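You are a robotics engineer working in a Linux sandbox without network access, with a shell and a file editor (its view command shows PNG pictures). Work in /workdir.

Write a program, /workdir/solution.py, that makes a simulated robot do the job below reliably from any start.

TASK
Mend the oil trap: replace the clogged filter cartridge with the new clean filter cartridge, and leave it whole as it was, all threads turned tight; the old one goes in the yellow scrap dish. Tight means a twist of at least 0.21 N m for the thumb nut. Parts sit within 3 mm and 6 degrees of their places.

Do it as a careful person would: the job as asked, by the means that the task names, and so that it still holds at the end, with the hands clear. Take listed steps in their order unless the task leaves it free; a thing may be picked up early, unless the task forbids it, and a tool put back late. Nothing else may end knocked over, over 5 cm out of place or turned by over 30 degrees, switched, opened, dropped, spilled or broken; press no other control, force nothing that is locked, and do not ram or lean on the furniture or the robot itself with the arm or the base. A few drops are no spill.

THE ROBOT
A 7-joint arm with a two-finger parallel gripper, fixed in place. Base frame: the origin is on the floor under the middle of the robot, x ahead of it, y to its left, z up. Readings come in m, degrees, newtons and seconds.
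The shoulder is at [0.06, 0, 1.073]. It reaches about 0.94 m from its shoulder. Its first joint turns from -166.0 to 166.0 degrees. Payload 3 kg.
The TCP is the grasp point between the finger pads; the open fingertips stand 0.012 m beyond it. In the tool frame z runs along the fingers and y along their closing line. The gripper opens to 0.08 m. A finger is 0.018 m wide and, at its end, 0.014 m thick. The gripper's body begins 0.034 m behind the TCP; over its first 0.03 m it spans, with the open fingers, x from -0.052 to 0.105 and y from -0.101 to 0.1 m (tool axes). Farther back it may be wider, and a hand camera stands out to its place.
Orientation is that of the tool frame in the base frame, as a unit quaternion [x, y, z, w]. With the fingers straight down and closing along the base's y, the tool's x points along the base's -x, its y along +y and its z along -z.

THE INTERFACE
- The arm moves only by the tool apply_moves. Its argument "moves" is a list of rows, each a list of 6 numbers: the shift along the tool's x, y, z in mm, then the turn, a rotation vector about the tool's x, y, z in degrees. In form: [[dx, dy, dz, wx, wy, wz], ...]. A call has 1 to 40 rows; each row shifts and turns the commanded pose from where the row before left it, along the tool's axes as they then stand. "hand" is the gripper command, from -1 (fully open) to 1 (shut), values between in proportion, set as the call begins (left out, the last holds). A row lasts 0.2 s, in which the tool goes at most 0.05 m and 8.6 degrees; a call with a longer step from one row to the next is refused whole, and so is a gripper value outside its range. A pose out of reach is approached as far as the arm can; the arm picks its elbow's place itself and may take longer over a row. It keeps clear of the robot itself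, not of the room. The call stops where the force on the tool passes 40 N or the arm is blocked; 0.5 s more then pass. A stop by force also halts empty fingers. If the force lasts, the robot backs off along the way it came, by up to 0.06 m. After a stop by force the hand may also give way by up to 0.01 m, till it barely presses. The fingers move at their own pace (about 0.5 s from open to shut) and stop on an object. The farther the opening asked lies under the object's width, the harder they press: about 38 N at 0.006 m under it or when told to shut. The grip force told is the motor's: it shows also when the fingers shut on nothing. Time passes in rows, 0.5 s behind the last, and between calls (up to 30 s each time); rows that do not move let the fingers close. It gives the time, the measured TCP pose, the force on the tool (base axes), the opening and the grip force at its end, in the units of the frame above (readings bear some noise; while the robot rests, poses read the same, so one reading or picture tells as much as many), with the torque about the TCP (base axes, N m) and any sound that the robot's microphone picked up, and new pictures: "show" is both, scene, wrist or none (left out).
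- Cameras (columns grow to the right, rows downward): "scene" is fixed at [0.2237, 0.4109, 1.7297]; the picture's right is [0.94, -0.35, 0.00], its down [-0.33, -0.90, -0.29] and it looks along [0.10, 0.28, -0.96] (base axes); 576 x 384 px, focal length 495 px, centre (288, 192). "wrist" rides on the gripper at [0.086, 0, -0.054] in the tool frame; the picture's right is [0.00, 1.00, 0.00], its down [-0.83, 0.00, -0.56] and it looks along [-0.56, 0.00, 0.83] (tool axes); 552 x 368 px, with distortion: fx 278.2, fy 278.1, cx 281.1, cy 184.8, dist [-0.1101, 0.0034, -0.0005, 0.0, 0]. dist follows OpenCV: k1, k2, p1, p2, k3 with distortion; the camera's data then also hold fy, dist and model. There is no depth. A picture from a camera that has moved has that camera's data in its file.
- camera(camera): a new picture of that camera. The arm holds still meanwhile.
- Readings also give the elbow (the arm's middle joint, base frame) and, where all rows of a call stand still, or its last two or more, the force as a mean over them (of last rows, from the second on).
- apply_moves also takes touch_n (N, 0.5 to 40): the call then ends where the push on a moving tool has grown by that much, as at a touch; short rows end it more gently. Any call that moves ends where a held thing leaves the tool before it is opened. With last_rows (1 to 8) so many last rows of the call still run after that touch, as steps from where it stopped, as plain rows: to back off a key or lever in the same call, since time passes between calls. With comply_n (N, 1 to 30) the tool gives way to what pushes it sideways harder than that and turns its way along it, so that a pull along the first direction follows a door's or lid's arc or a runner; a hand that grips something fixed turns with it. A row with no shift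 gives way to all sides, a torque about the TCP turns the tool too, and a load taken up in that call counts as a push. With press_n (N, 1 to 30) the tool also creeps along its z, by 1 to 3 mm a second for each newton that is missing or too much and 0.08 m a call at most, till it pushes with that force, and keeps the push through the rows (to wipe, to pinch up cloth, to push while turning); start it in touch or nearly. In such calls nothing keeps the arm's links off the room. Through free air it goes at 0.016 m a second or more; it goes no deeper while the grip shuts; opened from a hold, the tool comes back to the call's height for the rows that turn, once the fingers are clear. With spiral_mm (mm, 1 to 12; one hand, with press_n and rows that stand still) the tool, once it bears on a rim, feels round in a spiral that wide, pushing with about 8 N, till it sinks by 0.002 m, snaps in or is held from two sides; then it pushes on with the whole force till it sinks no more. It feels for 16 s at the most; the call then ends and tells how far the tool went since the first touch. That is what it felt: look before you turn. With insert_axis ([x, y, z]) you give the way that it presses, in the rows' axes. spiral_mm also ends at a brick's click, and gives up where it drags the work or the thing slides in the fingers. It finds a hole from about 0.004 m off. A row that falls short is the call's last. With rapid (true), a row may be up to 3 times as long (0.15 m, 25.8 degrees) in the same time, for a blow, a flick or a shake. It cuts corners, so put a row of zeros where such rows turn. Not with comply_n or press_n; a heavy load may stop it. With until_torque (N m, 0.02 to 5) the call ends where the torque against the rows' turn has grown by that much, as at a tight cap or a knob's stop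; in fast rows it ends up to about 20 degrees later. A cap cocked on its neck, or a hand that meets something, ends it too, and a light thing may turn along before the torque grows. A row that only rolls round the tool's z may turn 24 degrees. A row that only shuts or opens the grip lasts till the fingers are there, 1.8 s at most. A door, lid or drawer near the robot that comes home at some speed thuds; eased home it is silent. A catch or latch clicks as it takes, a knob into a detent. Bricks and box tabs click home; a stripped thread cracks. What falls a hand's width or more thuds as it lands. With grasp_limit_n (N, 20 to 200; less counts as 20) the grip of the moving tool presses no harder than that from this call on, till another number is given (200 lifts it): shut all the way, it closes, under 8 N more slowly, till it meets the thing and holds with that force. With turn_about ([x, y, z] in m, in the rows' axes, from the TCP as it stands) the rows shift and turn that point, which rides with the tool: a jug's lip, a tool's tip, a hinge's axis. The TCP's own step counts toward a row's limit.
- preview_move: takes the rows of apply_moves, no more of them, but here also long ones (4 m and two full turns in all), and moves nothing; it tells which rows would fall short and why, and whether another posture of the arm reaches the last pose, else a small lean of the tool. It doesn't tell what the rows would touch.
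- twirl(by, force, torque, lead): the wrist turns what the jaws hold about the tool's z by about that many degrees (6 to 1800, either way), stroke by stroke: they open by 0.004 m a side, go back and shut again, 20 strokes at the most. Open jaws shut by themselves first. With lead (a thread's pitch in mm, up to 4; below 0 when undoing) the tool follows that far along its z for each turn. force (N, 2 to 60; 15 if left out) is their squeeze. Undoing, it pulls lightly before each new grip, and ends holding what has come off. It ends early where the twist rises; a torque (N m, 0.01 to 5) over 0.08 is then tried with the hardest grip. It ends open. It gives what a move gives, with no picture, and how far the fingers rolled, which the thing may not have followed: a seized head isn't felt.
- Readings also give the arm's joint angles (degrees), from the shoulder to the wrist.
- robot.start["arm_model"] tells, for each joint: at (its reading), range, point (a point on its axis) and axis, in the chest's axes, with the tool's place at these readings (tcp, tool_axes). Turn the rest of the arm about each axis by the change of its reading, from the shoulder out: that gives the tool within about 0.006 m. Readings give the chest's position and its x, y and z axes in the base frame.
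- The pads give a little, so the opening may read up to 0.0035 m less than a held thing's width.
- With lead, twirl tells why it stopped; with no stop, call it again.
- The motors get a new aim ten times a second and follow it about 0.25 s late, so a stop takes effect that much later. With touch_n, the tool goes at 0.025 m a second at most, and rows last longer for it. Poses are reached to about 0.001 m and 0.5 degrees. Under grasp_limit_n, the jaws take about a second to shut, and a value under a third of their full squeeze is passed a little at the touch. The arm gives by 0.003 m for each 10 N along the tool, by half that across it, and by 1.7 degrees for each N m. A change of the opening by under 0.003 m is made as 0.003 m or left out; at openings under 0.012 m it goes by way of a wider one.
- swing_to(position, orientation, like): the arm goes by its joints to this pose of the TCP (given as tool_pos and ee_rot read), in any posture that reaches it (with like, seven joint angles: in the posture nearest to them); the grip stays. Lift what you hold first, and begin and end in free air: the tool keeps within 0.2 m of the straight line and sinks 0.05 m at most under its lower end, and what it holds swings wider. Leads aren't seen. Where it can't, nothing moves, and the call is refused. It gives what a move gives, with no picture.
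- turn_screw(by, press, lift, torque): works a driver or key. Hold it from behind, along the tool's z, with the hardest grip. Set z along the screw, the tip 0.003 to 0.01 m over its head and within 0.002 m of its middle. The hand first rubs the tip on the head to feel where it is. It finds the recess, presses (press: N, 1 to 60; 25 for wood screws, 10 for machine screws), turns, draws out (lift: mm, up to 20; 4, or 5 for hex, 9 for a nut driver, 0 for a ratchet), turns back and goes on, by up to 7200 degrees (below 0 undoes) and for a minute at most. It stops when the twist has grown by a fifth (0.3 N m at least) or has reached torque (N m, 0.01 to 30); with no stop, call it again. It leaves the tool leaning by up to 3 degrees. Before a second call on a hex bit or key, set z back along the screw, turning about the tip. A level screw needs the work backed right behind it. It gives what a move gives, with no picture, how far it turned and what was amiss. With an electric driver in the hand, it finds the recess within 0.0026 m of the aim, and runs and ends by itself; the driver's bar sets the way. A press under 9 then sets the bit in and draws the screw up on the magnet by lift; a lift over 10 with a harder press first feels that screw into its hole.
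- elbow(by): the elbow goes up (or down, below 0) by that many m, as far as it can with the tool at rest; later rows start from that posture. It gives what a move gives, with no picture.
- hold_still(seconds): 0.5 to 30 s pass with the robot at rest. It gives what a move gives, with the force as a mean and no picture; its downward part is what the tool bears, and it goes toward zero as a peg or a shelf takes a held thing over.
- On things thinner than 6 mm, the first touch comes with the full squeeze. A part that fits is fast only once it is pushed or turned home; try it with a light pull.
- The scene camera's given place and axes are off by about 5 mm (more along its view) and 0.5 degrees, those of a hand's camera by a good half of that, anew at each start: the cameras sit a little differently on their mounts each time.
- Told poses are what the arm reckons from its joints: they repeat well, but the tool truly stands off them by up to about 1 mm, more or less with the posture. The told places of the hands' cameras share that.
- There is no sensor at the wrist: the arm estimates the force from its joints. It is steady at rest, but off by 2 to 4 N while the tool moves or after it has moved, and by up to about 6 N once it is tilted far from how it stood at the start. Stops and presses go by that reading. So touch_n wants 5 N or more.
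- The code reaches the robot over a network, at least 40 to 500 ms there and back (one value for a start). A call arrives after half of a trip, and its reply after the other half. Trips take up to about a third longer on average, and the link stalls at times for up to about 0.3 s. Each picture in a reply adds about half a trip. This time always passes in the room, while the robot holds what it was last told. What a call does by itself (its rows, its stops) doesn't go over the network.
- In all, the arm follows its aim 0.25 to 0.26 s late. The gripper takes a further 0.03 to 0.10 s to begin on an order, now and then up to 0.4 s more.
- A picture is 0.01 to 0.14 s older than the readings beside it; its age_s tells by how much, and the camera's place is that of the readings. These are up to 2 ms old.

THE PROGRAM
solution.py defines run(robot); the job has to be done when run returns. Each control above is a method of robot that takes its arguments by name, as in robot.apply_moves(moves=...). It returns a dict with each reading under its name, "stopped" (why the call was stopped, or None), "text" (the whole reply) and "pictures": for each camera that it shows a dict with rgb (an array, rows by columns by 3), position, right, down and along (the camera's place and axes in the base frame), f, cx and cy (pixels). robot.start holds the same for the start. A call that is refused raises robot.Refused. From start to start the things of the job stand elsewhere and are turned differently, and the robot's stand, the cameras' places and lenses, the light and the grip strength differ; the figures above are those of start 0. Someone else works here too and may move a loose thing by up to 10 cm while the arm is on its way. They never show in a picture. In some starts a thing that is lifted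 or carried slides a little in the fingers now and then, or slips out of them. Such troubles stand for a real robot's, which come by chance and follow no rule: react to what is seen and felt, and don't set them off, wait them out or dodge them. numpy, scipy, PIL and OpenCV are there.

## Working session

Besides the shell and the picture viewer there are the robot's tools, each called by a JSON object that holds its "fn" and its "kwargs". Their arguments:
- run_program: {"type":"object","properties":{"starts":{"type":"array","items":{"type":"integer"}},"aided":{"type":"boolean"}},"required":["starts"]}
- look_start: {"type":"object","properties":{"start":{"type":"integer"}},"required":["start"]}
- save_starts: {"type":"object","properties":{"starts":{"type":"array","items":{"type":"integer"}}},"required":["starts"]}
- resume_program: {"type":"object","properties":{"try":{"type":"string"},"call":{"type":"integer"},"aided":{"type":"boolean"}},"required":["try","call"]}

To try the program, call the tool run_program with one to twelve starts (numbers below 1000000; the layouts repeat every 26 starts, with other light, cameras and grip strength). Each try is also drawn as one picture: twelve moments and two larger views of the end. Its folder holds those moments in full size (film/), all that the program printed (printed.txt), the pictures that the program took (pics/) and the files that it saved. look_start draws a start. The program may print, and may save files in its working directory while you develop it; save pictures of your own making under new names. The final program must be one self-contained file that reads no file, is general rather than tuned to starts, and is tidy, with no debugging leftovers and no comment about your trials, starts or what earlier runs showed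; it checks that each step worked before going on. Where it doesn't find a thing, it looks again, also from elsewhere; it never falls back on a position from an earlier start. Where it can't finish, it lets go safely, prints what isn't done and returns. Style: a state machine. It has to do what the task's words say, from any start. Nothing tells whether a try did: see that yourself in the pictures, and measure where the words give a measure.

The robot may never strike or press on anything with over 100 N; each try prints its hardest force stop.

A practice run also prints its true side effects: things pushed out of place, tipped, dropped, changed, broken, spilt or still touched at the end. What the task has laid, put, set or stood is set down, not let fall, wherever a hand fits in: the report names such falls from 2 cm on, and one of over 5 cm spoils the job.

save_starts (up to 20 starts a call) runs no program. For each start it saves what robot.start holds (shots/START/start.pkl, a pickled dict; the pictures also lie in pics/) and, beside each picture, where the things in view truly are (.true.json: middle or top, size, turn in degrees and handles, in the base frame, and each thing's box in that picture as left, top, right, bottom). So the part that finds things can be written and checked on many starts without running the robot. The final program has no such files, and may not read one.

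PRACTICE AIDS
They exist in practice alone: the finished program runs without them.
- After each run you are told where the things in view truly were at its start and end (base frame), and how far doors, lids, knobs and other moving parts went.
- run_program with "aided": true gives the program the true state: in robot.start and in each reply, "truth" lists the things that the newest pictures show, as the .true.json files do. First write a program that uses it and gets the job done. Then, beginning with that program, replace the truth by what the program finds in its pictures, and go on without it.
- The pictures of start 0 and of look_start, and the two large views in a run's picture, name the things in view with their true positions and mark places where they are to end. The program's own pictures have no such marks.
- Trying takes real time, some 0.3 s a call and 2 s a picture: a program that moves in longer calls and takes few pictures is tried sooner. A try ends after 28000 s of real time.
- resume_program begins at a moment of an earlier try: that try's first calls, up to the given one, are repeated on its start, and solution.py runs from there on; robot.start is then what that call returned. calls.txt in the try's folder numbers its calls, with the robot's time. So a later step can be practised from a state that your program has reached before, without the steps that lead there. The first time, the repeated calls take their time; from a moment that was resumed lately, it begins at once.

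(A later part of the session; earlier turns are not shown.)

View /tmp/m1.png

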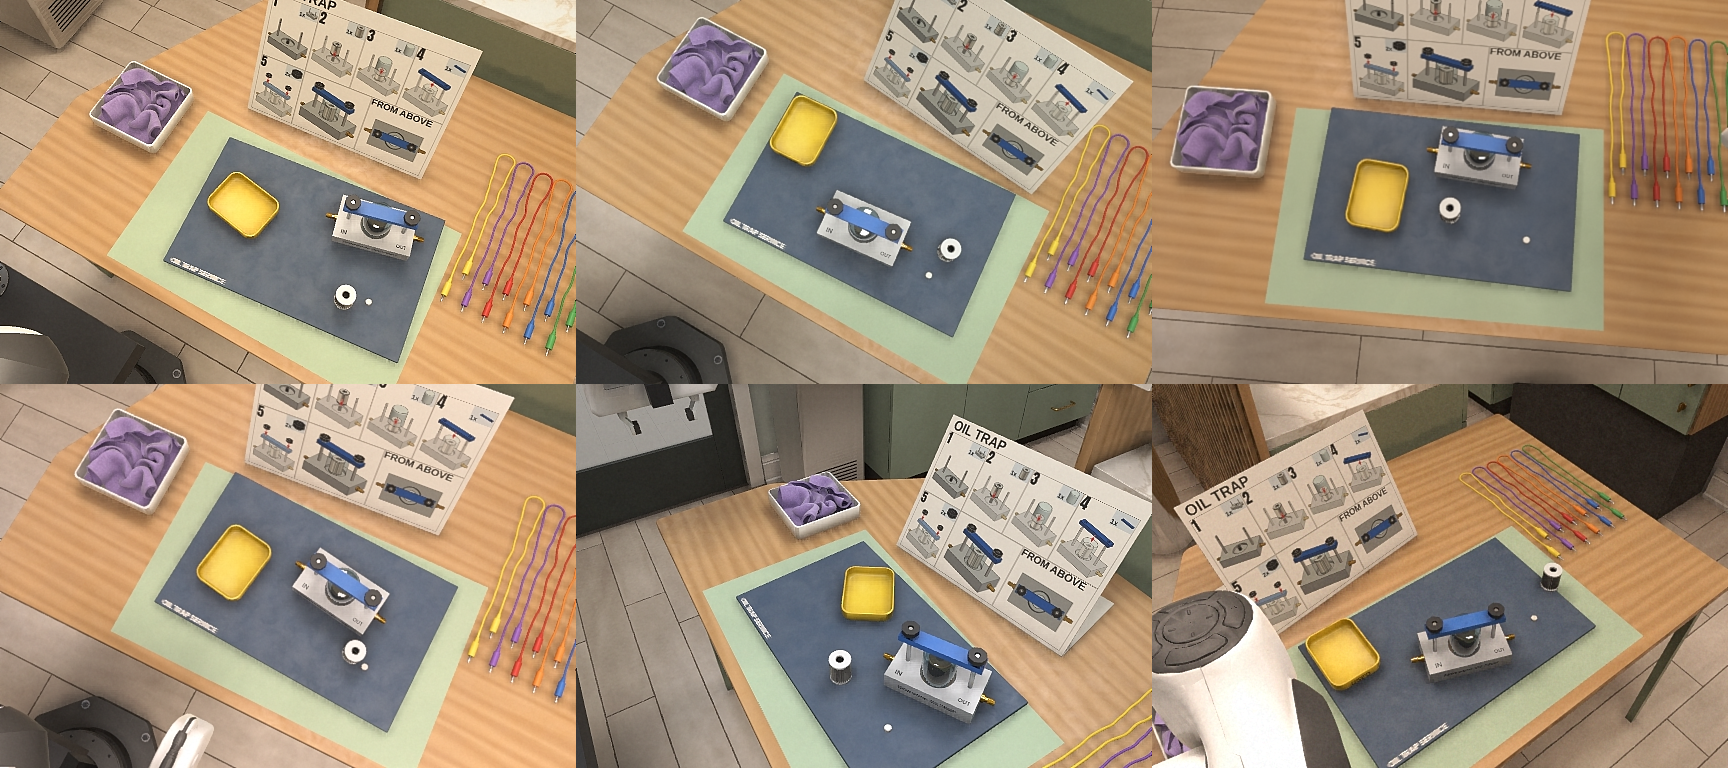

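View /tmp/m2.png

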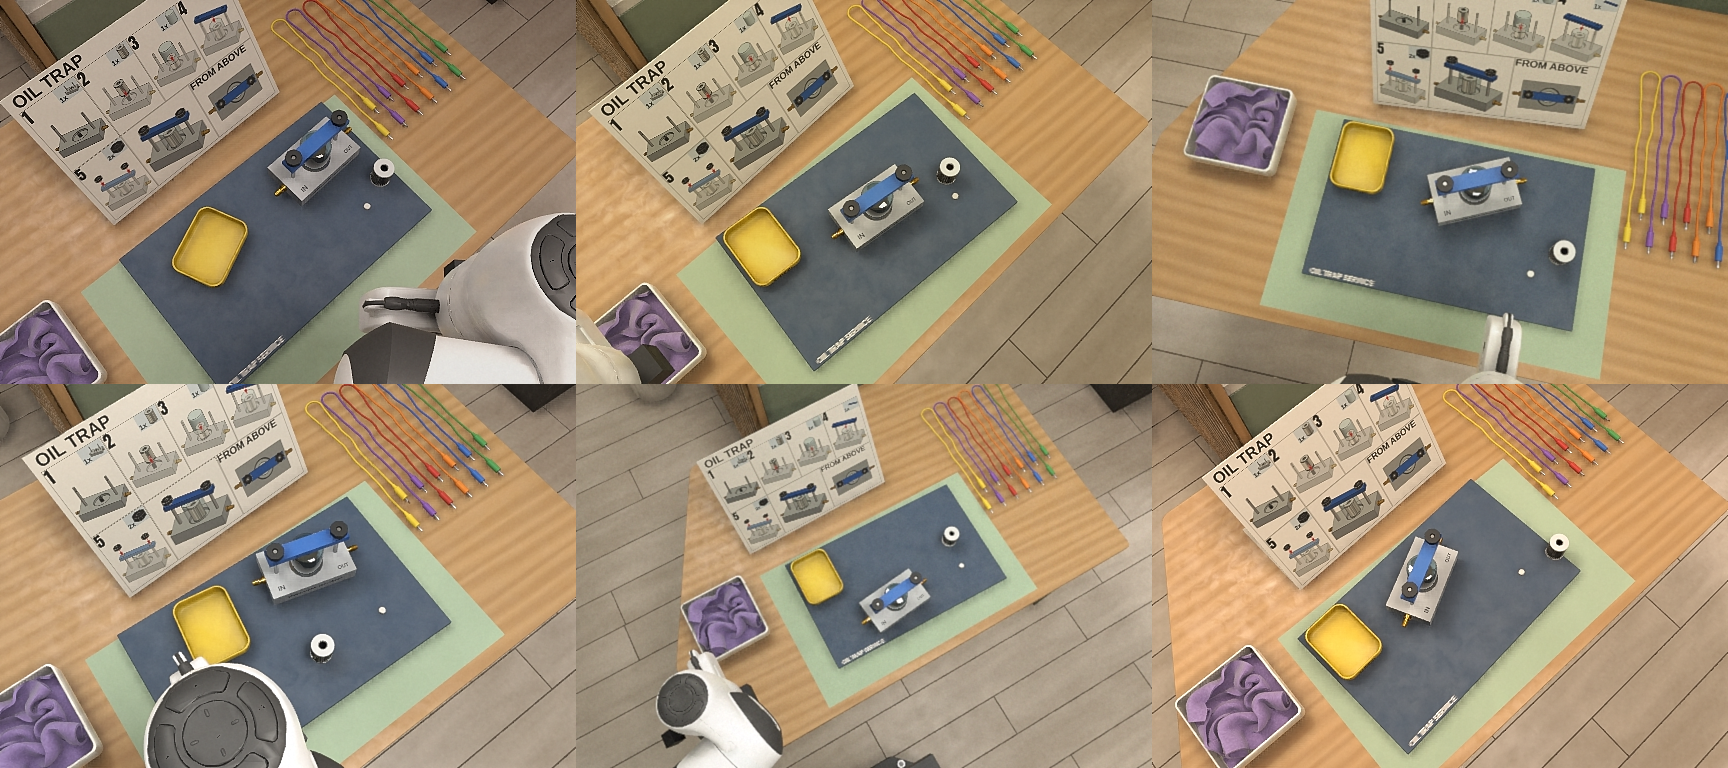

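View /tmp/m3.png

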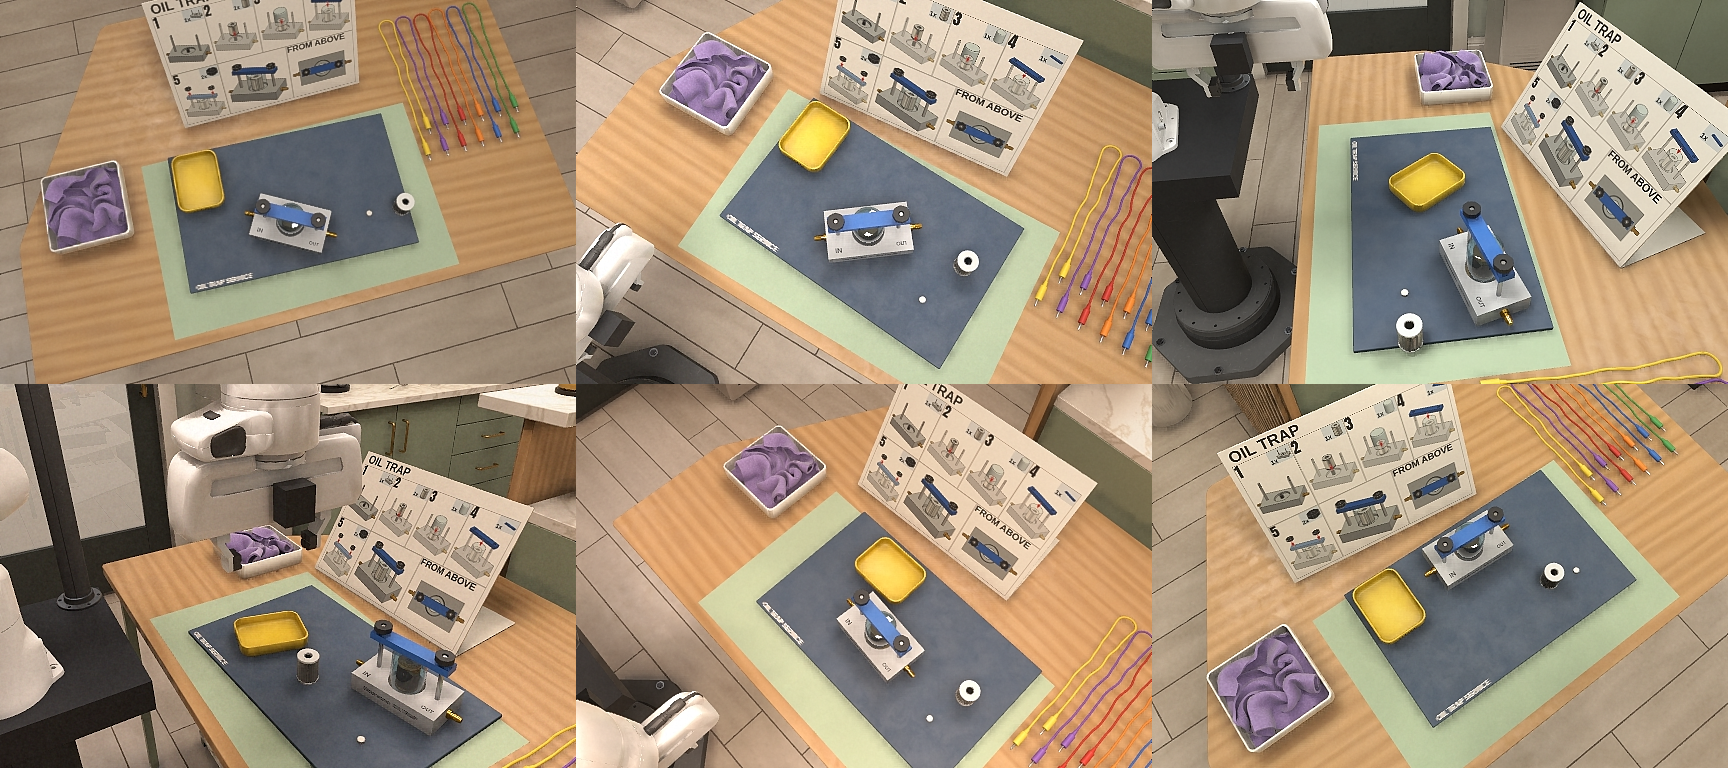

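View /tmp/z.png

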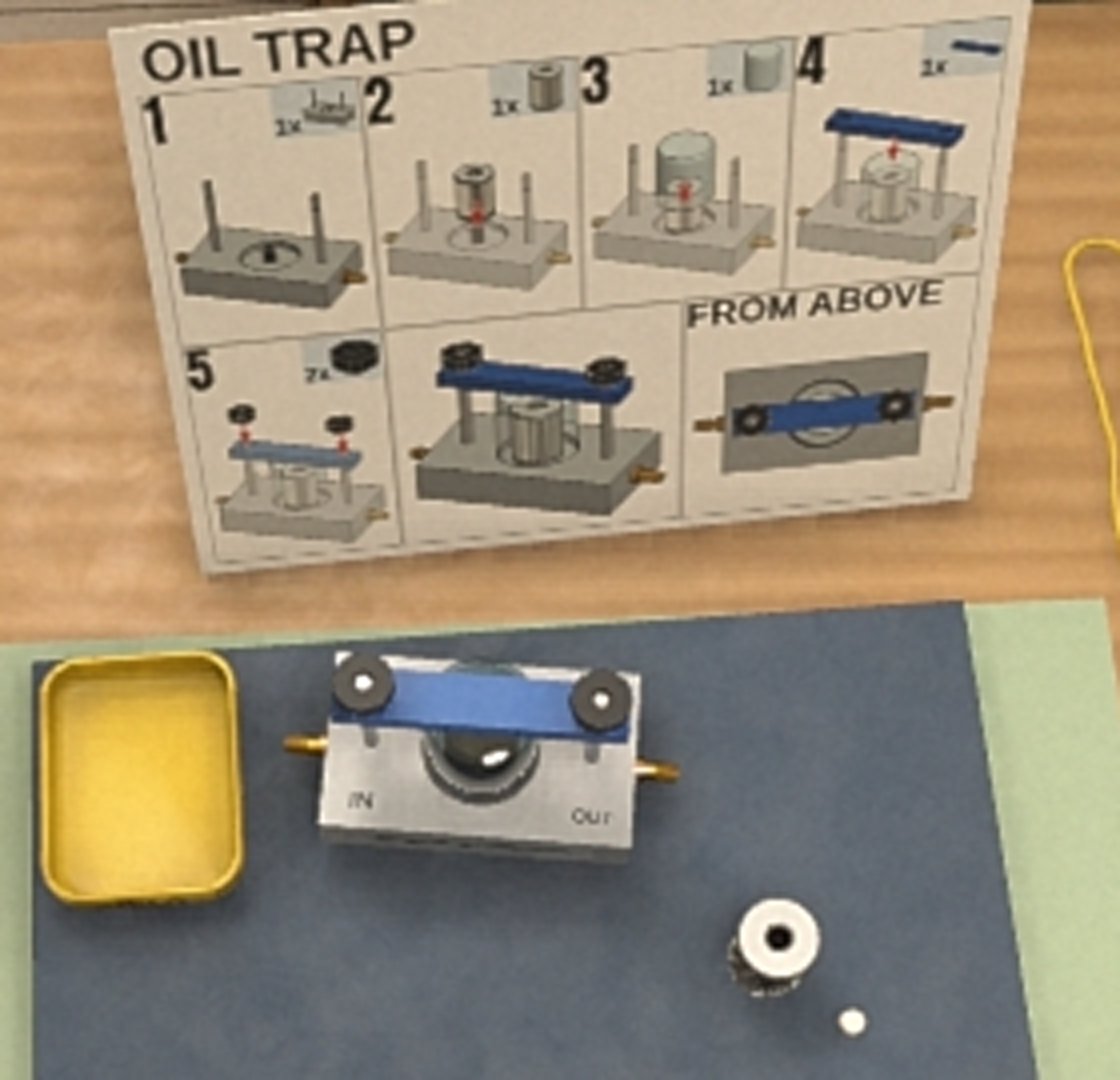

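```bash
cd /workdir && cat > /tmp/reach.py <<'E'
import json,pickle,sys,glob,os
import numpy as np
for s in sorted(int(os.path.basename(p)) for p in glob.glob('shots/*')):
    t=json.load(open(f'shots/{s}/pics/000_scene.true.json'))
    d=pickle.load(open(f'shots/{s}/start.pkl','rb'))
    P=np.array(d['arm_model']['point']);c=np.array(d['chest position'])
    sh=c+P[0]
    L=[np.linalg.norm(P[3]-P[0]),np.linalg.norm(P[4]-P[3]),np.linalg.norm(P[6]-P[5]),np.linalg.norm(np.array(d['arm_model']['tcp'])-P[6])]
    out=[]
    for th in t['things']:
        if th['name'] in('thumb nut','trap bowl','clean filter cartridge','yellow scrap dish'):
            p=np.array(th.get('centre',th.get('top')))
            out.append(f"{th['name'][:5]} {np.linalg.norm((p-sh)[:2]):.3f}"+('L' if th.get('tilt',0)>10 else ''))
    w=d['pictures']['wrist']
    print(s,sh.round(3),np.round(L,3),*out,w['f'],w['cx'],w['cy'],w['dist'][:2])
E
python3 /tmp/reach.py
```

```text
0 [0.06  0.    1.073] [0.327 0.393 0.139 0.1  ] clean 0.813L trap  0.723 thumb 0.688 thumb 0.759 yello 0.787 278.2 281.1 184.8 [-0.1101  0.0034]
1 [0.06  0.    1.073] [0.327 0.393 0.139 0.1  ] clean 0.533 trap  0.681 thumb 0.711 thumb 0.654 yello 0.765 278.2 281.1 184.8 [-0.1101  0.0034]
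2 [0.06  0.    1.073] [0.327 0.393 0.138 0.1  ] clean 0.869 trap  0.688 thumb 0.680 thumb 0.700 yello 0.796 278.2 281.1 184.8 [-0.1101  0.0034]
3 [ 0.06  -0.     1.073] [0.327 0.393 0.138 0.1  ] clean 0.703 trap  0.601 thumb 0.583 thumb 0.623 yello 0.699 278.2 281.1 184.8 [-0.1101  0.0034]
4 [0.06  0.    1.073] [0.327 0.393 0.138 0.1  ] clean 0.837 trap  0.803 thumb 0.750 thumb 0.856 yello 0.800 278.2 281.1 184.8 [-0.1101  0.0034]
5 [0.06  0.    1.073] [0.327 0.393 0.138 0.1  ] clean 0.735 trap  0.796 thumb 0.784 thumb 0.812 yello 0.727 278.2 281.1 184.8 [-0.1101  0.0034]
6 [0.06  0.    1.073] [0.327 0.393 0.139 0.1  ] clean 0.626 trap  0.749 thumb 0.710 thumb 0.789 yello 0.568 278.2 281.1 184.8 [-0.1101  0.0034]
7 [ 0.06  -0.     1.073] [0.327 0.393 0.139 0.1  ] clean 0.838 trap  0.723 thumb 0.696 thumb 0.752 yello 0.780 278.2 281.1 184.8 [-0.1101  0.0034]
8 [0.06  0.    1.073] [0.327 0.393 0.139 0.1  ] clean 0.644 trap  0.715 thumb 0.746 thumb 0.687 yello 0.748 278.2 281.1 184.8 [-0.1101  0.0034]
9 [0.06  0.    1.073] [0.327 0.393 0.138 0.1  ] clean 0.755 trap  0.793 thumb 0.775 thumb 0.815 yello 0.677 278.2 281.1 184.8 [-0.1101  0.0034]
10 [0.06  0.    1.073] [0.327 0.393 0.139 0.1  ] clean 0.636 trap  0.789 thumb 0.748 thumb 0.830 yello 0.761 278.2 281.1 184.8 [-0.1101  0.0034]
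11 [0.06  0.    1.073] [0.327 0.393 0.139 0.1  ] clean 0.870 trap  0.683 thumb 0.671 thumb 0.699 yello 0.716 278.2 281.1 184.8 [-0.1101  0.0034]
12 [0.06  0.    1.073] [0.327 0.393 0.139 0.1  ] clean 0.704 trap  0.731 thumb 0.697 thumb 0.768 yello 0.612 278.2 281.1 184.8 [-0.1101  0.0034]
13 [0.06  0.    1.073] [0.327 0.393 0.138 0.1  ] clean 0.784 trap  0.723 thumb 0.700 thumb 0.749 yello 0.722 278.2 281.1 184.8 [-0.1101  0.0034]
14 [0.06  0.    1.073] [0.327 0.393 0.139 0.1  ] clean 0.792 trap  0.796 thumb 0.759 thumb 0.833 yello 0.785 278.2 281.1 184.8 [-0.1101  0.0034]
15 [0.06  0.    1.073] [0.327 0.393 0.138 0.1  ] clean 0.587 trap  0.745 thumb 0.738 thumb 0.756 yello 0.692 278.2 281.1 184.8 [-0.1101  0.0034]
16 [ 0.06  -0.     1.073] [0.327 0.393 0.139 0.1  ] clean 0.784 trap  0.617 thumb 0.595 thumb 0.644 yello 0.739 278.2 281.1 184.8 [-0.1101  0.0034]
17 [0.06  0.    1.073] [0.327 0.393 0.138 0.1  ] clean 0.789 trap  0.767 thumb 0.725 thumb 0.809 yello 0.727 278.2 281.1 184.8 [-0.1101  0.0034]
18 [0.06  0.    1.073] [0.327 0.393 0.139 0.1  ] clean 0.801 trap  0.723 thumb 0.740 thumb 0.711 yello 0.846 278.2 281.1 184.8 [-0.1101  0.0034]
19 [0.06  0.    1.073] [0.327 0.393 0.139 0.1  ] clean 0.861 trap  0.741 thumb 0.692 thumb 0.789 yello 0.804 278.2 281.1 184.8 [-0.1101  0.0034]
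20 [ 0.06  -0.     1.073] [0.327 0.393 0.138 0.1  ] clean 0.730 trap  0.775 thumb 0.737 thumb 0.816 yello 0.622 278.2 281.1 184.8 [-0.1101  0.0034]
21 [0.06  0.    1.073] [0.327 0.393 0.139 0.1  ] clean 0.504 trap  0.662 thumb 0.623 thumb 0.702 yello 0.464 278.2 281.1 184.8 [-0.1101  0.0034]
22 [0.06  0.    1.073] [0.327 0.393 0.138 0.1  ] clean 0.876 trap  0.736 thumb 0.715 thumb 0.759 yello 0.806 278.2 281.1 184.8 [-0.1101  0.0034]
23 [0.06  0.    1.073] [0.327 0.393 0.139 0.1  ] clean 0.697 trap  0.772 thumb 0.753 thumb 0.794 yello 0.711 278.2 281.1 184.8 [-0.1101  0.0034]
24 [0.06  0.    1.073] [0.327 0.393 0.139 0.1  ] clean 0.751 trap  0.709 thumb 0.716 thumb 0.706 yello 0.793 278.2 281.1 184.8 [-0.1101  0.0034]
25 [ 0.06  -0.     1.073] [0.327 0.393 0.139 0.1  ] clean 0.723 trap  0.639 thumb 0.596 thumb 0.684 yello 0.729 278.2 281.1 184.8 [-0.1101  0.0034]
```

{"fn": "save_starts", "kwargs": {"starts": [26,52,78,104,30,37,46,43,1004,5017,90001,777777]}}

```text
shots/26: start.pkl, pics/000_scene.true.json, pics/000_wrist.true.json
shots/52: start.pkl, pics/000_scene.true.json, pics/000_wrist.true.json
shots/78: start.pkl, pics/000_scene.true.json, pics/000_wrist.true.json
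shots/104: start.pkl, pics/000_scene.true.json, pics/000_wrist.true.json
shots/30: start.pkl, pics/000_scene.true.json, pics/000_wrist.true.json
shots/37: start.pkl, pics/000_scene.true.json, pics/000_wrist.true.json
shots/46: start.pkl, pics/000_scene.true.json, pics/000_wrist.true.json
shots/43: start.pkl, pics/000_scene.true.json, pics/000_wrist.true.json
shots/1004: start.pkl, pics/000_scene.true.json, pics/000_wrist.true.json
shots/5017: start.pkl, pics/000_scene.true.json, pics/000_wrist.true.json
shots/90001: start.pkl, pics/000_scene.true.json, pics/000_wrist.true.json
shots/777777: start.pkl, pics/000_scene.true.json, pics/000_wrist.true.json
```

```bash
cd /workdir && python3 /tmp/summ.py | grep -v toner | grep -v towel | sed -n '/== 26/,$p' | cut -c1-170; python3 -c "
import pickle,cv2,numpy as np
ims=[]
for s in (0,26,52,78):
    im=pickle.load(open(f'shots/{s}/start.pkl','rb'))['pictures']['scene']['rgb']
    ims.append(im)
cv2.imwrite('/tmp/z.png',np.vstack([np.hstack(ims[:2]),np.hstack(ims[2:])])[:,:,::-1])
"
```

```text
== 26 [0.4358, 0.213, 1.0346] [0.6136 0.3984 1.7441] 483.1
    {'name': 'oil trap base', 'centre': [0.325, 0.672, 0.787], 'size': [0.202, 0.092, 0.117], 'yaw': 18.0, 'tilt': 0, 'foot_top_z': [0.728, 0.845]}
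    {'name': 'clean filter cartridge', 'centre': [0.593, 0.615, 0.739], 'size': [0.038, 0.038, 0.05], 'yaw': 86.0, 'tilt': 90, 'foot_top_z': [0.712, 0.766]}
    {'name': 'yellow scrap dish', 'top': [0.12, 0.785, 0.732], 'size': [0.09, 0.12], 'yaw': 0.0}
== 30 [0.1563, 0.3674, 1.0079] [0.3247 0.4461 1.7278] 527.5
    {'name': 'oil trap base', 'centre': [0.354, 0.747, 0.787], 'size': [0.202, 0.092, 0.117], 'yaw': 49.0, 'tilt': 0, 'foot_top_z': [0.728, 0.845]}
    {'name': 'clean filter cartridge', 'centre': [0.544, 0.683, 0.753], 'size': [0.038, 0.038, 0.05], 'yaw': -111.0, 'tilt': 0, 'foot_top_z': [0.728, 0.778]}
    {'name': 'yellow scrap dish', 'top': [0.141, 0.796, 0.732], 'size': [0.09, 0.12], 'yaw': -3.0}
== 37 [0.066, 0.386, 1.0214] [0.4978 0.3752 1.7406] 466.8
    {'name': 'oil trap base', 'centre': [0.457, 0.556, 0.787], 'size': [0.202, 0.092, 0.117], 'yaw': -21.0, 'tilt': 0, 'foot_top_z': [0.728, 0.845]}
    {'name': 'clean filter cartridge', 'centre': [0.708, 0.581, 0.753], 'size': [0.038, 0.038, 0.05], 'yaw': -162.0, 'tilt': 0, 'foot_top_z': [0.728, 0.778]}
    {'name': 'yellow scrap dish', 'top': [0.27, 0.685, 0.732], 'size': [0.09, 0.12], 'yaw': 0.0}
== 43 [0.0239, 0.3813, 1.0575] [0.3502 0.3123 1.719 ] 527.5
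    {'name': 'oil trap base', 'centre': [0.339, 0.714, 0.787], 'size': [0.202, 0.092, 0.117], 'yaw': 27.0, 'tilt': 0, 'foot_top_z': [0.728, 0.845]}
    {'name': 'clean filter cartridge', 'centre': [0.589, 0.585, 0.753], 'size': [0.038, 0.038, 0.05], 'yaw': 166.0, 'tilt': 0, 'foot_top_z': [0.728, 0.778]}
    {'name': 'yellow scrap dish', 'top': [0.145, 0.722, 0.732], 'size': [0.09, 0.12], 'yaw': 4.0}
== 46 [0.0723, 0.4708, 1.0976] [0.9105 0.505  1.4437] 411.7
    {'name': 'oil trap base', 'centre': [0.457, 0.666, 0.787], 'size': [0.202, 0.092, 0.117], 'yaw': 14.0, 'tilt': 0, 'foot_top_z': [0.728, 0.845]}
    {'name': 'clean filter cartridge', 'centre': [0.555, 0.537, 0.753], 'size': [0.038, 0.038, 0.05], 'yaw': 138.0, 'tilt': 0, 'foot_top_z': [0.728, 0.778]}
    {'name': 'yellow scrap dish', 'top': [0.229, 0.599, 0.732], 'size': [0.09, 0.12], 'yaw': -146.0}
    {'name': 'scrap dish', 'centre': [0.229, 0.599, 0.74], 'size': [0.1, 0.13, 0.024], 'yaw': -146.0, 'tilt': 0, 'foot_top_z': [0.728, 0.752]}
== 52 [0.4036, 0.2271, 1.0739] [0.381  0.3212 1.7581] 527.5
    {'name': 'oil trap base', 'centre': [0.325, 0.672, 0.787], 'size': [0.202, 0.092, 0.117], 'yaw': 18.0, 'tilt': 0, 'foot_top_z': [0.728, 0.845]}
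    {'name': 'clean filter cartridge', 'centre': [0.593, 0.615, 0.739], 'size': [0.038, 0.038, 0.05], 'yaw': 86.0, 'tilt': 90, 'foot_top_z': [0.712, 0.766]}
    {'name': 'yellow scrap dish', 'top': [0.12, 0.785, 0.732], 'size': [0.09, 0.12], 'yaw': 0.0}
== 78 [0.3993, 0.3747, 1.0726] [0.2637 0.524  1.7365] 441.3
    {'name': 'oil trap base', 'centre': [0.326, 0.672, 0.787], 'size': [0.202, 0.092, 0.117], 'yaw': 18.0, 'tilt': 0, 'foot_top_z': [0.728, 0.845]}
    {'name': 'clean filter cartridge', 'centre': [0.593, 0.614, 0.739], 'size': [0.038, 0.038, 0.05], 'yaw': 86.0, 'tilt': 90, 'foot_top_z': [0.712, 0.766]}
    {'name': 'yellow scrap dish', 'top': [0.12, 0.785, 0.732], 'size': [0.09, 0.12], 'yaw': 0.0}
== 104 [0.0512, 0.3802, 1.0589] [0.1634 0.3975 1.7375] 519.0
    {'name': 'oil trap base', 'centre': [0.325, 0.672, 0.787], 'size': [0.202, 0.092, 0.117], 'yaw': 18.0, 'tilt': 0, 'foot_top_z': [0.728, 0.845]}
    {'name': 'clean filter cartridge', 'centre': [0.593, 0.615, 0.739], 'size': [0.038, 0.038, 0.05], 'yaw': 86.0, 'tilt': 90, 'foot_top_z': [0.712, 0.766]}
    {'name': 'yellow scrap dish', 'top': [0.12, 0.785, 0.732], 'size': [0.09, 0.12], 'yaw': 0.0}
== 1004 [0.3912, 0.2863, 1.0601] [0.3526 0.445  1.7636] 456.9
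    {'name': 'oil trap base', 'centre': [0.271, 0.58, 0.787], 'size': [0.202, 0.092, 0.117], 'yaw': 6.0, 'tilt': 0, 'foot_top_z': [0.728, 0.845]}
    {'name': 'clean filter cartridge', 'centre': [0.487, 0.657, 0.753], 'size': [0.038, 0.038, 0.05], 'yaw': -83.0, 'tilt': 0, 'foot_top_z': [0.728, 0.778]}
    {'name': 'yellow scrap dish', 'top': [0.129, 0.736, 0.732], 'size': [0.09, 0.12], 'yaw': -1.0}
== 5017 [0.4368, 0.2126, 1.0229] [0.22   0.3206 1.7398] 486.1
    {'name': 'oil trap base', 'centre': [0.261, 0.606, 0.787], 'size': [0.202, 0.092, 0.117], 'yaw': 34.0, 'tilt': 0, 'foot_top_z': [0.728, 0.845]}
    {'name': 'clean filter cartridge', 'centre': [0.488, 0.582, 0.753], 'size': [0.038, 0.038, 0.05], 'yaw': -1.0, 'tilt': 0, 'foot_top_z': [0.728, 0.778]}
    {'name': 'yellow scrap dish', 'top': [0.061, 0.729, 0.732], 'size': [0.09, 0.12], 'yaw': 1.0}
== 90001 [0.0613, 0.3821, 1.0287] [0.4895 0.4428 1.6479] 527.5
    {'name': 'oil trap base', 'centre': [0.358, 0.683, 0.787], 'size': [0.202, 0.092, 0.117], 'yaw': -14.0, 'tilt': 0, 'foot_top_z': [0.728, 0.845]}
    {'name': 'clean filter cartridge', 'centre': [0.287, 0.541, 0.753], 'size': [0.038, 0.038, 0.05], 'yaw': -119.0, 'tilt': 0, 'foot_top_z': [0.728, 0.778]}
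    {'name': 'yellow scrap dish', 'top': [0.158, 0.685, 0.732], 'size': [0.09, 0.12], 'yaw': 171.0}
    {'name': 'parts board', 'centre': [0.262, 0.613, 0.727], 'size': [0.5, 0.31, 0.014], 'yaw': -2.0, 'tilt': 0, 'foot_top_z': [0.72, 0.734]}
    {'name': 'scrap dish', 'centre': [0.158, 0.685, 0.74], 'size': [0.1, 0.13, 0.024], 'yaw': 171.0, 'tilt': 0, 'foot_top_z': [0.728, 0.752]}
== 777777 [0.4327, 0.2192, 1.0739] [0.5052 0.4271 1.7376] 502.4
    {'name': 'oil trap base', 'centre': [0.456, 0.605, 0.787], 'size': [0.202, 0.092, 0.117], 'yaw': -7.0, 'tilt': 0, 'foot_top_z': [0.728, 0.845]}
    {'name': 'clean filter cartridge', 'centre': [0.607, 0.562, 0.753], 'size': [0.038, 0.038, 0.05], 'yaw': 125.0, 'tilt': 0, 'foot_top_z': [0.728, 0.778]}
    {'name': 'yellow scrap dish', 'top': [0.251, 0.696, 0.732], 'size': [0.09, 0.12], 'yaw': -4.0}
```

View /tmp/z.png

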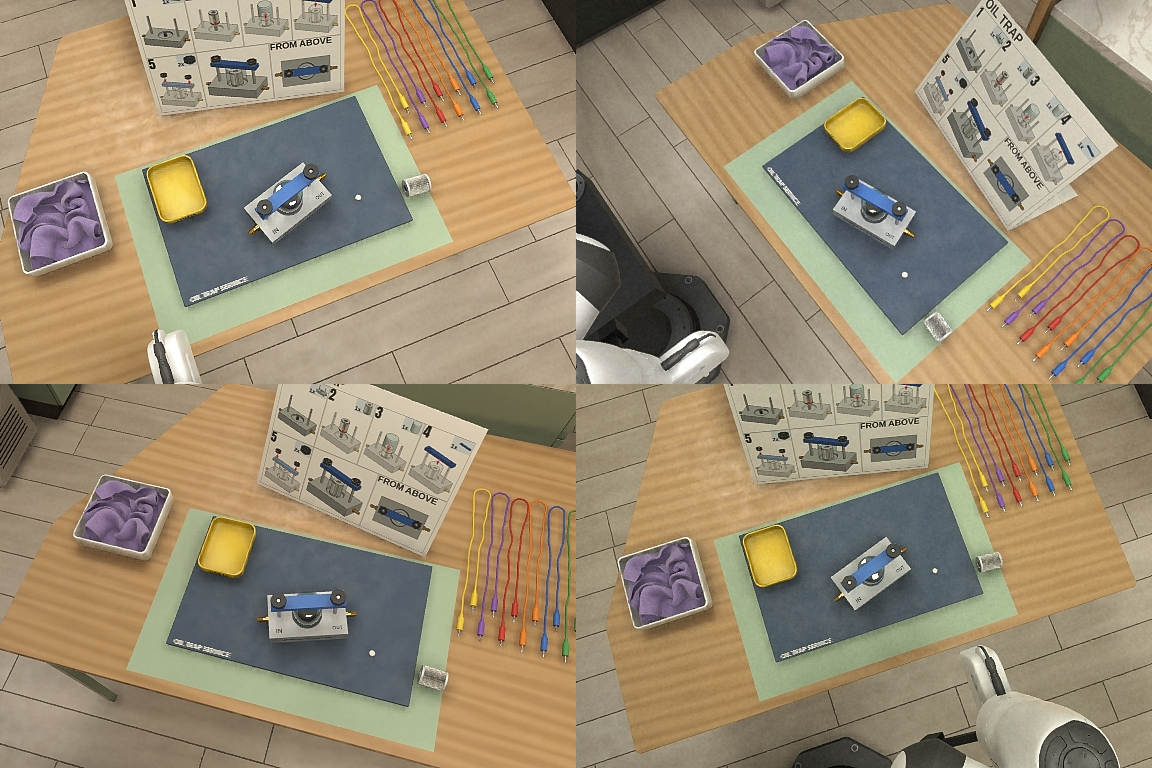

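```bash
cd /workdir && mkdir -p dev && cat > dev/lib.py <<'E'
import numpy as np, pickle, cv2
from scipy.spatial.transform import Rotation as Rot
np.set_printoptions(precision=4, suppress=True, linewidth=160)
Z=np.array([0,0,1.])
def Rz(d): return Rot.from_euler('z',d,degrees=True).as_matrix()
def down(yaw):
    "tool straight down; yaw = heading of -x_tool (the way the camera looks)"
    return Rz(yaw)@np.diag([-1.,1,-1])
def lean(heading,tilt):
    "rotation that swings the fingertips outward along heading"
    ax=np.array([np.sin(np.radians(heading)),-np.cos(np.radians(heading)),0])
    return Rot.from_rotvec(ax*np.radians(tilt)).as_matrix()
class Arm:
    def __init__(s,robot):
        s.r=robot; s.last=robot.start; s.n=0; s.truth={}
        s.note(robot.start)
    def note(s,o):
        if 'tool_pos' in o: s.last=o
        if 'truth' in o:
            s.rawtruth=o['truth']
        return o
    @property
    def p(s): return np.array(s.last['tool_pos'])
    @property
    def R(s): return Rot.from_quat(s.last['ee_rot']).as_matrix()
    def rows(s,p0,R0,p1,R1,step=0.04,astep=8):
        rv=Rot.from_matrix(R0.T@R1).as_rotvec()
        n=max(1,int(np.ceil(max(np.linalg.norm(p1-p0)/step,np.degrees(np.linalg.norm(rv))/astep))))
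        out=[];R=R0
        for i in range(n):
            out.append([*(R.T@(p1-p0)/n*1000),*np.degrees(rv/n)])
            R=R@Rot.from_rotvec(rv/n).as_matrix()
        return [[float(x) for x in r] for r in out]
    def go(s,p,R=None,step=0.04,astep=8,**kw):
        R=s.R if R is None else R
        rows=s.rows(s.p,s.R,np.array(p,float),R,step,astep)
        while rows:
            o=s.note(s.r.apply_moves(moves=rows[:40],**kw)); rows=rows[40:]
            if o['stopped']: print('STOP',o['stopped']); break
        return o
    def err(s,p,R):
        return (s.p-p)*1000, np.degrees(Rot.from_matrix(s.R@R.T).as_rotvec())
    def hand(s,w,n=3,**kw):
        return s.note(s.r.apply_moves(moves=[[0]*6]*n,hand=float(np.clip(1-w/0.04,-1,1)),**kw))
    def pic(s,cam='wrist',name=None):
        o=s.note(s.r.camera(camera=cam)); P=o['pictures'][cam]
        if name: pickle.dump(dict(P,tool_pos=s.p,R=s.R,truth=o.get('truth'),width=s.last['width']),open(name+'.pkl','wb'))
        return P
    def show(s,tag=''):
        o=s.last
        print(tag,'t',o['time_s'],'p',s.p,'F',o['wrist_force'],'M',o['moment'],'w',o['width'],'g',o['grip_force'],'q',o['joint angles'],'stop',o['stopped'])
E
cat > solution.py <<'E'
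import sys; sys.path.insert(0,'/workdir/dev')
from lib import *
def run(robot):
    a=Arm(robot)
    print(robot.start['truth'])
    T=robot.start['truth']
    T=T['things'] if isinstance(T,dict) else T
    base=[t for t in T if t['name']=='oil trap base'][0]
    c=np.array(base['centre']); yaw=base['yaw']
    for k,(y,z) in enumerate([(yaw+90,0.93),(yaw+90,0.87),(yaw,0.88),(yaw+180,0.88)]):
        p=np.array([c[0],c[1],z]);R=down(y)
        o=a.go(p,R); print(a.err(p,R)); a.show()
        o=a.go(p,R); print(a.err(p,R))
        a.pic(name=f'v{k}')
    print(o['text']); print(o.keys())
    # side view
    R=lean(yaw+90,35)@down(yaw+90)
    p=np.array([c[0],c[1],0.82])-R[:,2]*0.075
    a.go(a.p+[0,0,0.05]); a.go(p+[0,0,0.05],R); a.go(p,R); a.pic(name='side')
    o=robot.camera(camera='scene'); print(o.keys(), o['text'])
    print(robot.preview_move(moves=[[0,0,500,0,0,0]]))
E
```

```text
(no output)
```

{"fn": "run_program", "kwargs": {"starts": [3], "aided": true}}

```text
start 3: the program ran to its end; ended at 23 s after 18 calls; force stops 0; side effects: none; picture: runs/005_start3/film.png
truly, at the start (base frame, m): oil trap base middle [0.285, 0.557, 0.787], turned -1.0 degrees; clean filter cartridge middle [0.468, 0.573, 0.753], turned 62.0 degrees; trap bowl middle [0.285, 0.557, 0.788], turned -1.0 degrees; clamp bar middle [0.285, 0.557, 0.827], turned -1.0 degrees; thumb nut middle [0.229, 0.558, 0.84], turned -1.0 degrees; thumb nut middle [0.341, 0.556, 0.84], turned -1.0 degrees; clogged filter cartridge middle [0.285, 0.557, 0.78], turned -1.0 degrees; yellow scrap dish top [0.18, 0.689, 0.732], turned 2.0 degrees
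truly, at the end (base frame, m): oil trap base middle [0.285, 0.557, 0.787], turned -1.0 degrees; clean filter cartridge middle [0.468, 0.573, 0.753], turned 62.0 degrees; trap bowl middle [0.285, 0.557, 0.788], turned -1.0 degrees; clamp bar middle [0.285, 0.557, 0.827], turned -1.0 degrees; thumb nut middle [0.229, 0.558, 0.84], turned -1.0 degrees; thumb nut middle [0.341, 0.556, 0.84], turned -1.0 degrees; clogged filter cartridge middle [0.285, 0.557, 0.78], turned -1.0 degrees; yellow scrap dish top [0.18, 0.689, 0.732], turned 2.0 degrees; parts board middle [0.372, 0.615, 0.727], turned 2.0 degrees; scrap dish middle [0.18, 0.689, 0.74], turned 2.0 degrees; oil trap leaflet middle [0.323, 0.915, 0.853], turned 2.0 degrees; purple face towel middle [-0.076, 0.7, 0.743], its own corners [[-0.154, 0.628, 0.728], [0.003, 0.622, 0.739], [-0.005, 0.764, 0.753], [-0.132, 0.716, 0.763]], 29% lying open; white towel dish middle [-0.075, 0.7, 0.74], turned 0.0 degrees; yellow toner plug middle [0.684, 0.642, 0.726], turned -180.0 degrees
ne, 'text': 'would fall short: row 1 (row 1: joint 2 at its end (1 is at the shoulder); short by 0.102 m and 0.0 degrees; no clear posture reaches the last pose from here)', 'would fall short': 'row 1 (row 1: joint 2 at its end (1 is at the shoulder); short by 0.102 m and 0.0 degrees; no clear posture reaches the last pose from here)', 'truth': [{'name': 'oil trap base', 'centre': [0.285, 0.557, 0.787], 'size': [0.202, 0.092, 0.117], 'yaw': -1.0, 'tilt': 0, 'foot_top_z': [0.728, 0.845]}, {'name': 'clean filter cartridge', 'centre': [0.468, 0.573, 0.753], 'size': [0.038, 0.038, 0.05], 'yaw': 62.0, 'tilt': 0, 'foot_top_z': [0.728, 0.778]}, {'name': 'trap bowl', 'centre': [0.285, 0.557, 0.788], 'size': [0.058, 0.058, 0.066], 'yaw': -1.0, 'tilt':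 0, 'foot_top_z': [0.755, 0.821]}, {'name': 'clamp bar', 'centre': [0.285, 0.557, 0.827], 'size': [0.142, 0.026, 0.012], 'yaw': -1.0, 'tilt': 0, 'foot_top_z': [0.821, 0.833]}, {'name': 'thumb nut', 'centre': [0.229, 0.558, 0.84], 'size': [0.029, 0.029, 0.015], 'yaw': -1.0, 'tilt': 0, 'foot_top_z': [0.833, 0.848]}, {'name': 'thumb nut', 'centre': [0.341, 0.556, 0.84], 'size': [0.029, 0.029, 0.015], 'yaw': -1.0, 'tilt': 0, 'foot_top_z': [0.833, 0.848]}, {'name': 'clogged filter cartridge', 'centre': [0.285, 0.557, 0.78], 'size': [0.038, 0.038, 0.05], 'yaw': -1.0, 'tilt': 0, 'foot_top_z': [0.755, 0.805]}, {'name': 'yellow scrap dish', 'top': [0.18, 0.689, 0.732], 'size': [0.09, 0.12], 'yaw': 2.0}, {'name': 'parts board', 'centre': [0.372, 0.615, 0.727], 'size': [0.5, 0.31, 0.014], 'yaw': 2.0, 'tilt': 0, 'foot_top_z': [0.72, 0.734]}, {'name': 'scrap dish', 'centre': [0.18, 0.689, 0.74], 'size': [0.1, 0.13, 0.024], 'yaw': 2.0, 'tilt': 0, 'foot_top_z': [0.728, 0.752]}, {'name': 'oil trap leaflet', 'centre': [0.323, 0.915, 0.853], 'size': [0.42, 0.193, 0.265], 'yaw': 2.0, 'tilt': 0, 'foot_top_z': [0.72, 0.985]}, {'name': 'purple face towel', 'centre': [-0.076, 0.7, 0.743], 'corners': [[-0.144, 0.772, 0.736], [-0.154, 0.628, 0.728], [0.003, 0.622, 0.739], [0.001, 0.768, 0.741]], 'top_z': 0.779, 'own_corners': [[-0.154, 0.628, 0.728], [0.003, 0.622, 0.739], [-0.005, 0.764, 0.753], [-0.132, 0.716, 0.763]], 'lies_open': 0.29}, {'name': 'white towel dish', 'centre': [-0.075, 0.7, 0.74], 'size': [0.17, 0.17, 0.04], 'yaw': 0.0, 'tilt': 0, 'foot_top_z': [0.72, 0.76]}, {'name': 'yellow toner plug', 'centre': [0.684, 0.642, 0.726], 'size': [0.012, 0.012, 0.052], 'yaw': -180.0, 'tilt': 90, 'foot_top_z': [0.72, 0.732]}], 'pictures': {}}
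```

```bash
cd /workdir && ls runs/005_start3 runs/005_start3/pics && cut -c1-260 runs/005_start3/printed.txt | tail -n +2 && cat runs/005_start3/calls.txt | cut -c1-200 | head
```

```text
runs/005_start3:
calls.txt
film
film.png
pics
printed.txt
side.pkl
solution.py
v0.pkl
v1.pkl
v2.pkl
v3.pkl

runs/005_start3/pics:
000_scene.json
000_scene.png
000_wrist.json
000_wrist.png
003_wrist.json
003_wrist.png
007_wrist.json
007_wrist.png
010_wrist.json
010_wrist.png
014_wrist.json
014_wrist.png
019_wrist.json
019_wrist.png
020_scene.json
020_scene.png
(array([0.9, 0.3, 0.9]), array([-0.0832, -0.2424,  0.3517]))
 t 3.0 p [0.2859 0.5573 0.9309] F [0.4, -0.5, 0.2] M [0.13, -0.24, 0.04] w 0.0799 g 0.0 q [65.8, 18.8, 2.3, 115.2, -1.3, 46.0, -20.4] stop None
(array([-0.8, -0.3, -0.5]), array([ 0.3255,  0.1592, -0.4587]))
(array([ 0.1, -0.7, -0.5]), array([-0.2422,  0.0831,  0.1092]))
 t 4.9 p [0.2851 0.5563 0.8695] F [0.3, -0.5, 0.6] M [0.17, -0.08, 0.13] w 0.0799 g 0.0 q [67.5, 25.0, 0.5, 116.2, -0.4, 39.1, -20.9] stop None
(array([-0.1,  0.7,  1. ]), array([-0.1605,  0.1634,  0.1092]))
(array([-0.1, -0.7, -1.1]), array([ 0.2282, -0.1166, -0.1459]))
 t 8.8 p [0.2849 0.5563 0.8789] F [-0.9, 1.0, -0.8] M [0.1, -0.32, 0.04] w 0.0799 g 0.1 q [82.7, 24.7, -15.0, 116.4, 9.6, 39.9, 62.8] stop None
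(array([0.3, 0.4, 0.1]), array([ 0.2282, -0.1166, -0.0313]))
(array([0.4, 0.3, 0.1]), array([-0.1256,  0.2567, 91.6482]))
 t 13.5 p [0.2854 0.5573 0.8801] F [0.4, -0.3, 0.2] M [0.16, -0.21, 0.12] w 0.0799 g 0.0 q [132.1, 62.7, -75.6, 110.7, 67.6, 68.6, 118.7] stop None
(array([0.4, 0.3, 0. ]), array([-0.1256,  0.2567, 91.6482]))
time_s: 15.0
tool_pos: [0.2854, 0.5573, 0.88]
ee_rot: [0.703, 0.711, -0.002, 0.001]
wrist_force: [0.3, -0.3, 0.3]
moment: [0.17, -0.22, 0.12]
width: 0.0799
grip_force: 0.0
joint angles: [132.1, 62.7, -75.6, 110.7, 67.6, 68.6, 118.7]
elbow: [-0.075, 0.2691, 1.1999]
out of reach, approached as far as the arm can: row 1 (row 1: the arm would meet the robot's body; short by 0.0 m and 8.0 degrees)
joints allow a turn about the tool's z of: [0.0, -360.0]
chest position: [-0.0, -0.0001, 1.0731]
chest axes: [[1.0, 0.0, 0.0], [0.0, 1.0, 0.0], [0.0, 0.0, 1.0]]
dict_keys(['stopped', 'text', 'time_s', 'tool_pos', 'ee_rot', 'wrist_force', 'moment', 'width', 'grip_force', 'joint angles', 'elbow', 'out of reach, approached as far as the arm can', "joints allow a turn about the tool's z of", 'chest position', 'chest axes'
dict_keys(['stopped', 'text', 'taken', 'truth', 'pictures']) taken
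{'stopped': None, 'text': 'would fall short: row 1 (row 1: joint 2 at its end (1 is at the shoulder); short by 0.102 m and 0.0 degrees; no clear posture reaches the last pose from here)', 'would fall short': 'row 1 (row 1: joint 2 at its end (1 is at the shoul
1 3.0 s apply_moves
2 3.8 s apply_moves
3 3.9 s camera
4 4.9 s apply_moves
5 5.7 s apply_moves
6 5.8 s camera
7 8.8 s apply_moves
8 9.6 s apply_moves
9 9.7 s camera
10 13.5 s apply_moves
```

```bash
cd /workdir && cat > dev/mont.py <<'E'
import sys,cv2,numpy as np,glob
# usage: mont.py out cols scale files...
out,cols,sc=sys.argv[1],int(sys.argv[2]),float(sys.argv[3])
ims=[]
for f in sys.argv[4:]:
    crop=None
    if '@' in f: f,c=f.split('@'); crop=[int(x) for x in c.split(',')]
    im=cv2.imread(f)
    if crop: im=im[crop[1]:crop[3],crop[0]:crop[2]]
    im=cv2.resize(im,None,fx=sc,fy=sc,interpolation=cv2.INTER_CUBIC if sc>1 else cv2.INTER_AREA)
    cv2.putText(im,f.split('/')[-1][:-4],(3,12),0,0.45,(0,0,255),1)
    ims.append(im)
H=max(i.shape[0] for i in ims);W=max(i.shape[1] for i in ims)
ims=[np.pad(i,((0,H-i.shape[0]),(0,W-i.shape[1]),(0,0))) for i in ims]
while len(ims)%cols: ims.append(ims[0]*0)
cv2.imwrite(out,np.vstack([np.hstack(ims[i:i+cols]) for i in range(0,len(ims),cols)]))
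E
P=runs/005_start3/pics; python3 dev/mont.py /tmp/z.png 2 1.5 $P/003_wrist.png $P/007_wrist.png $P/010_wrist.png $P/019_wrist.png
```

```text
(no output)
```

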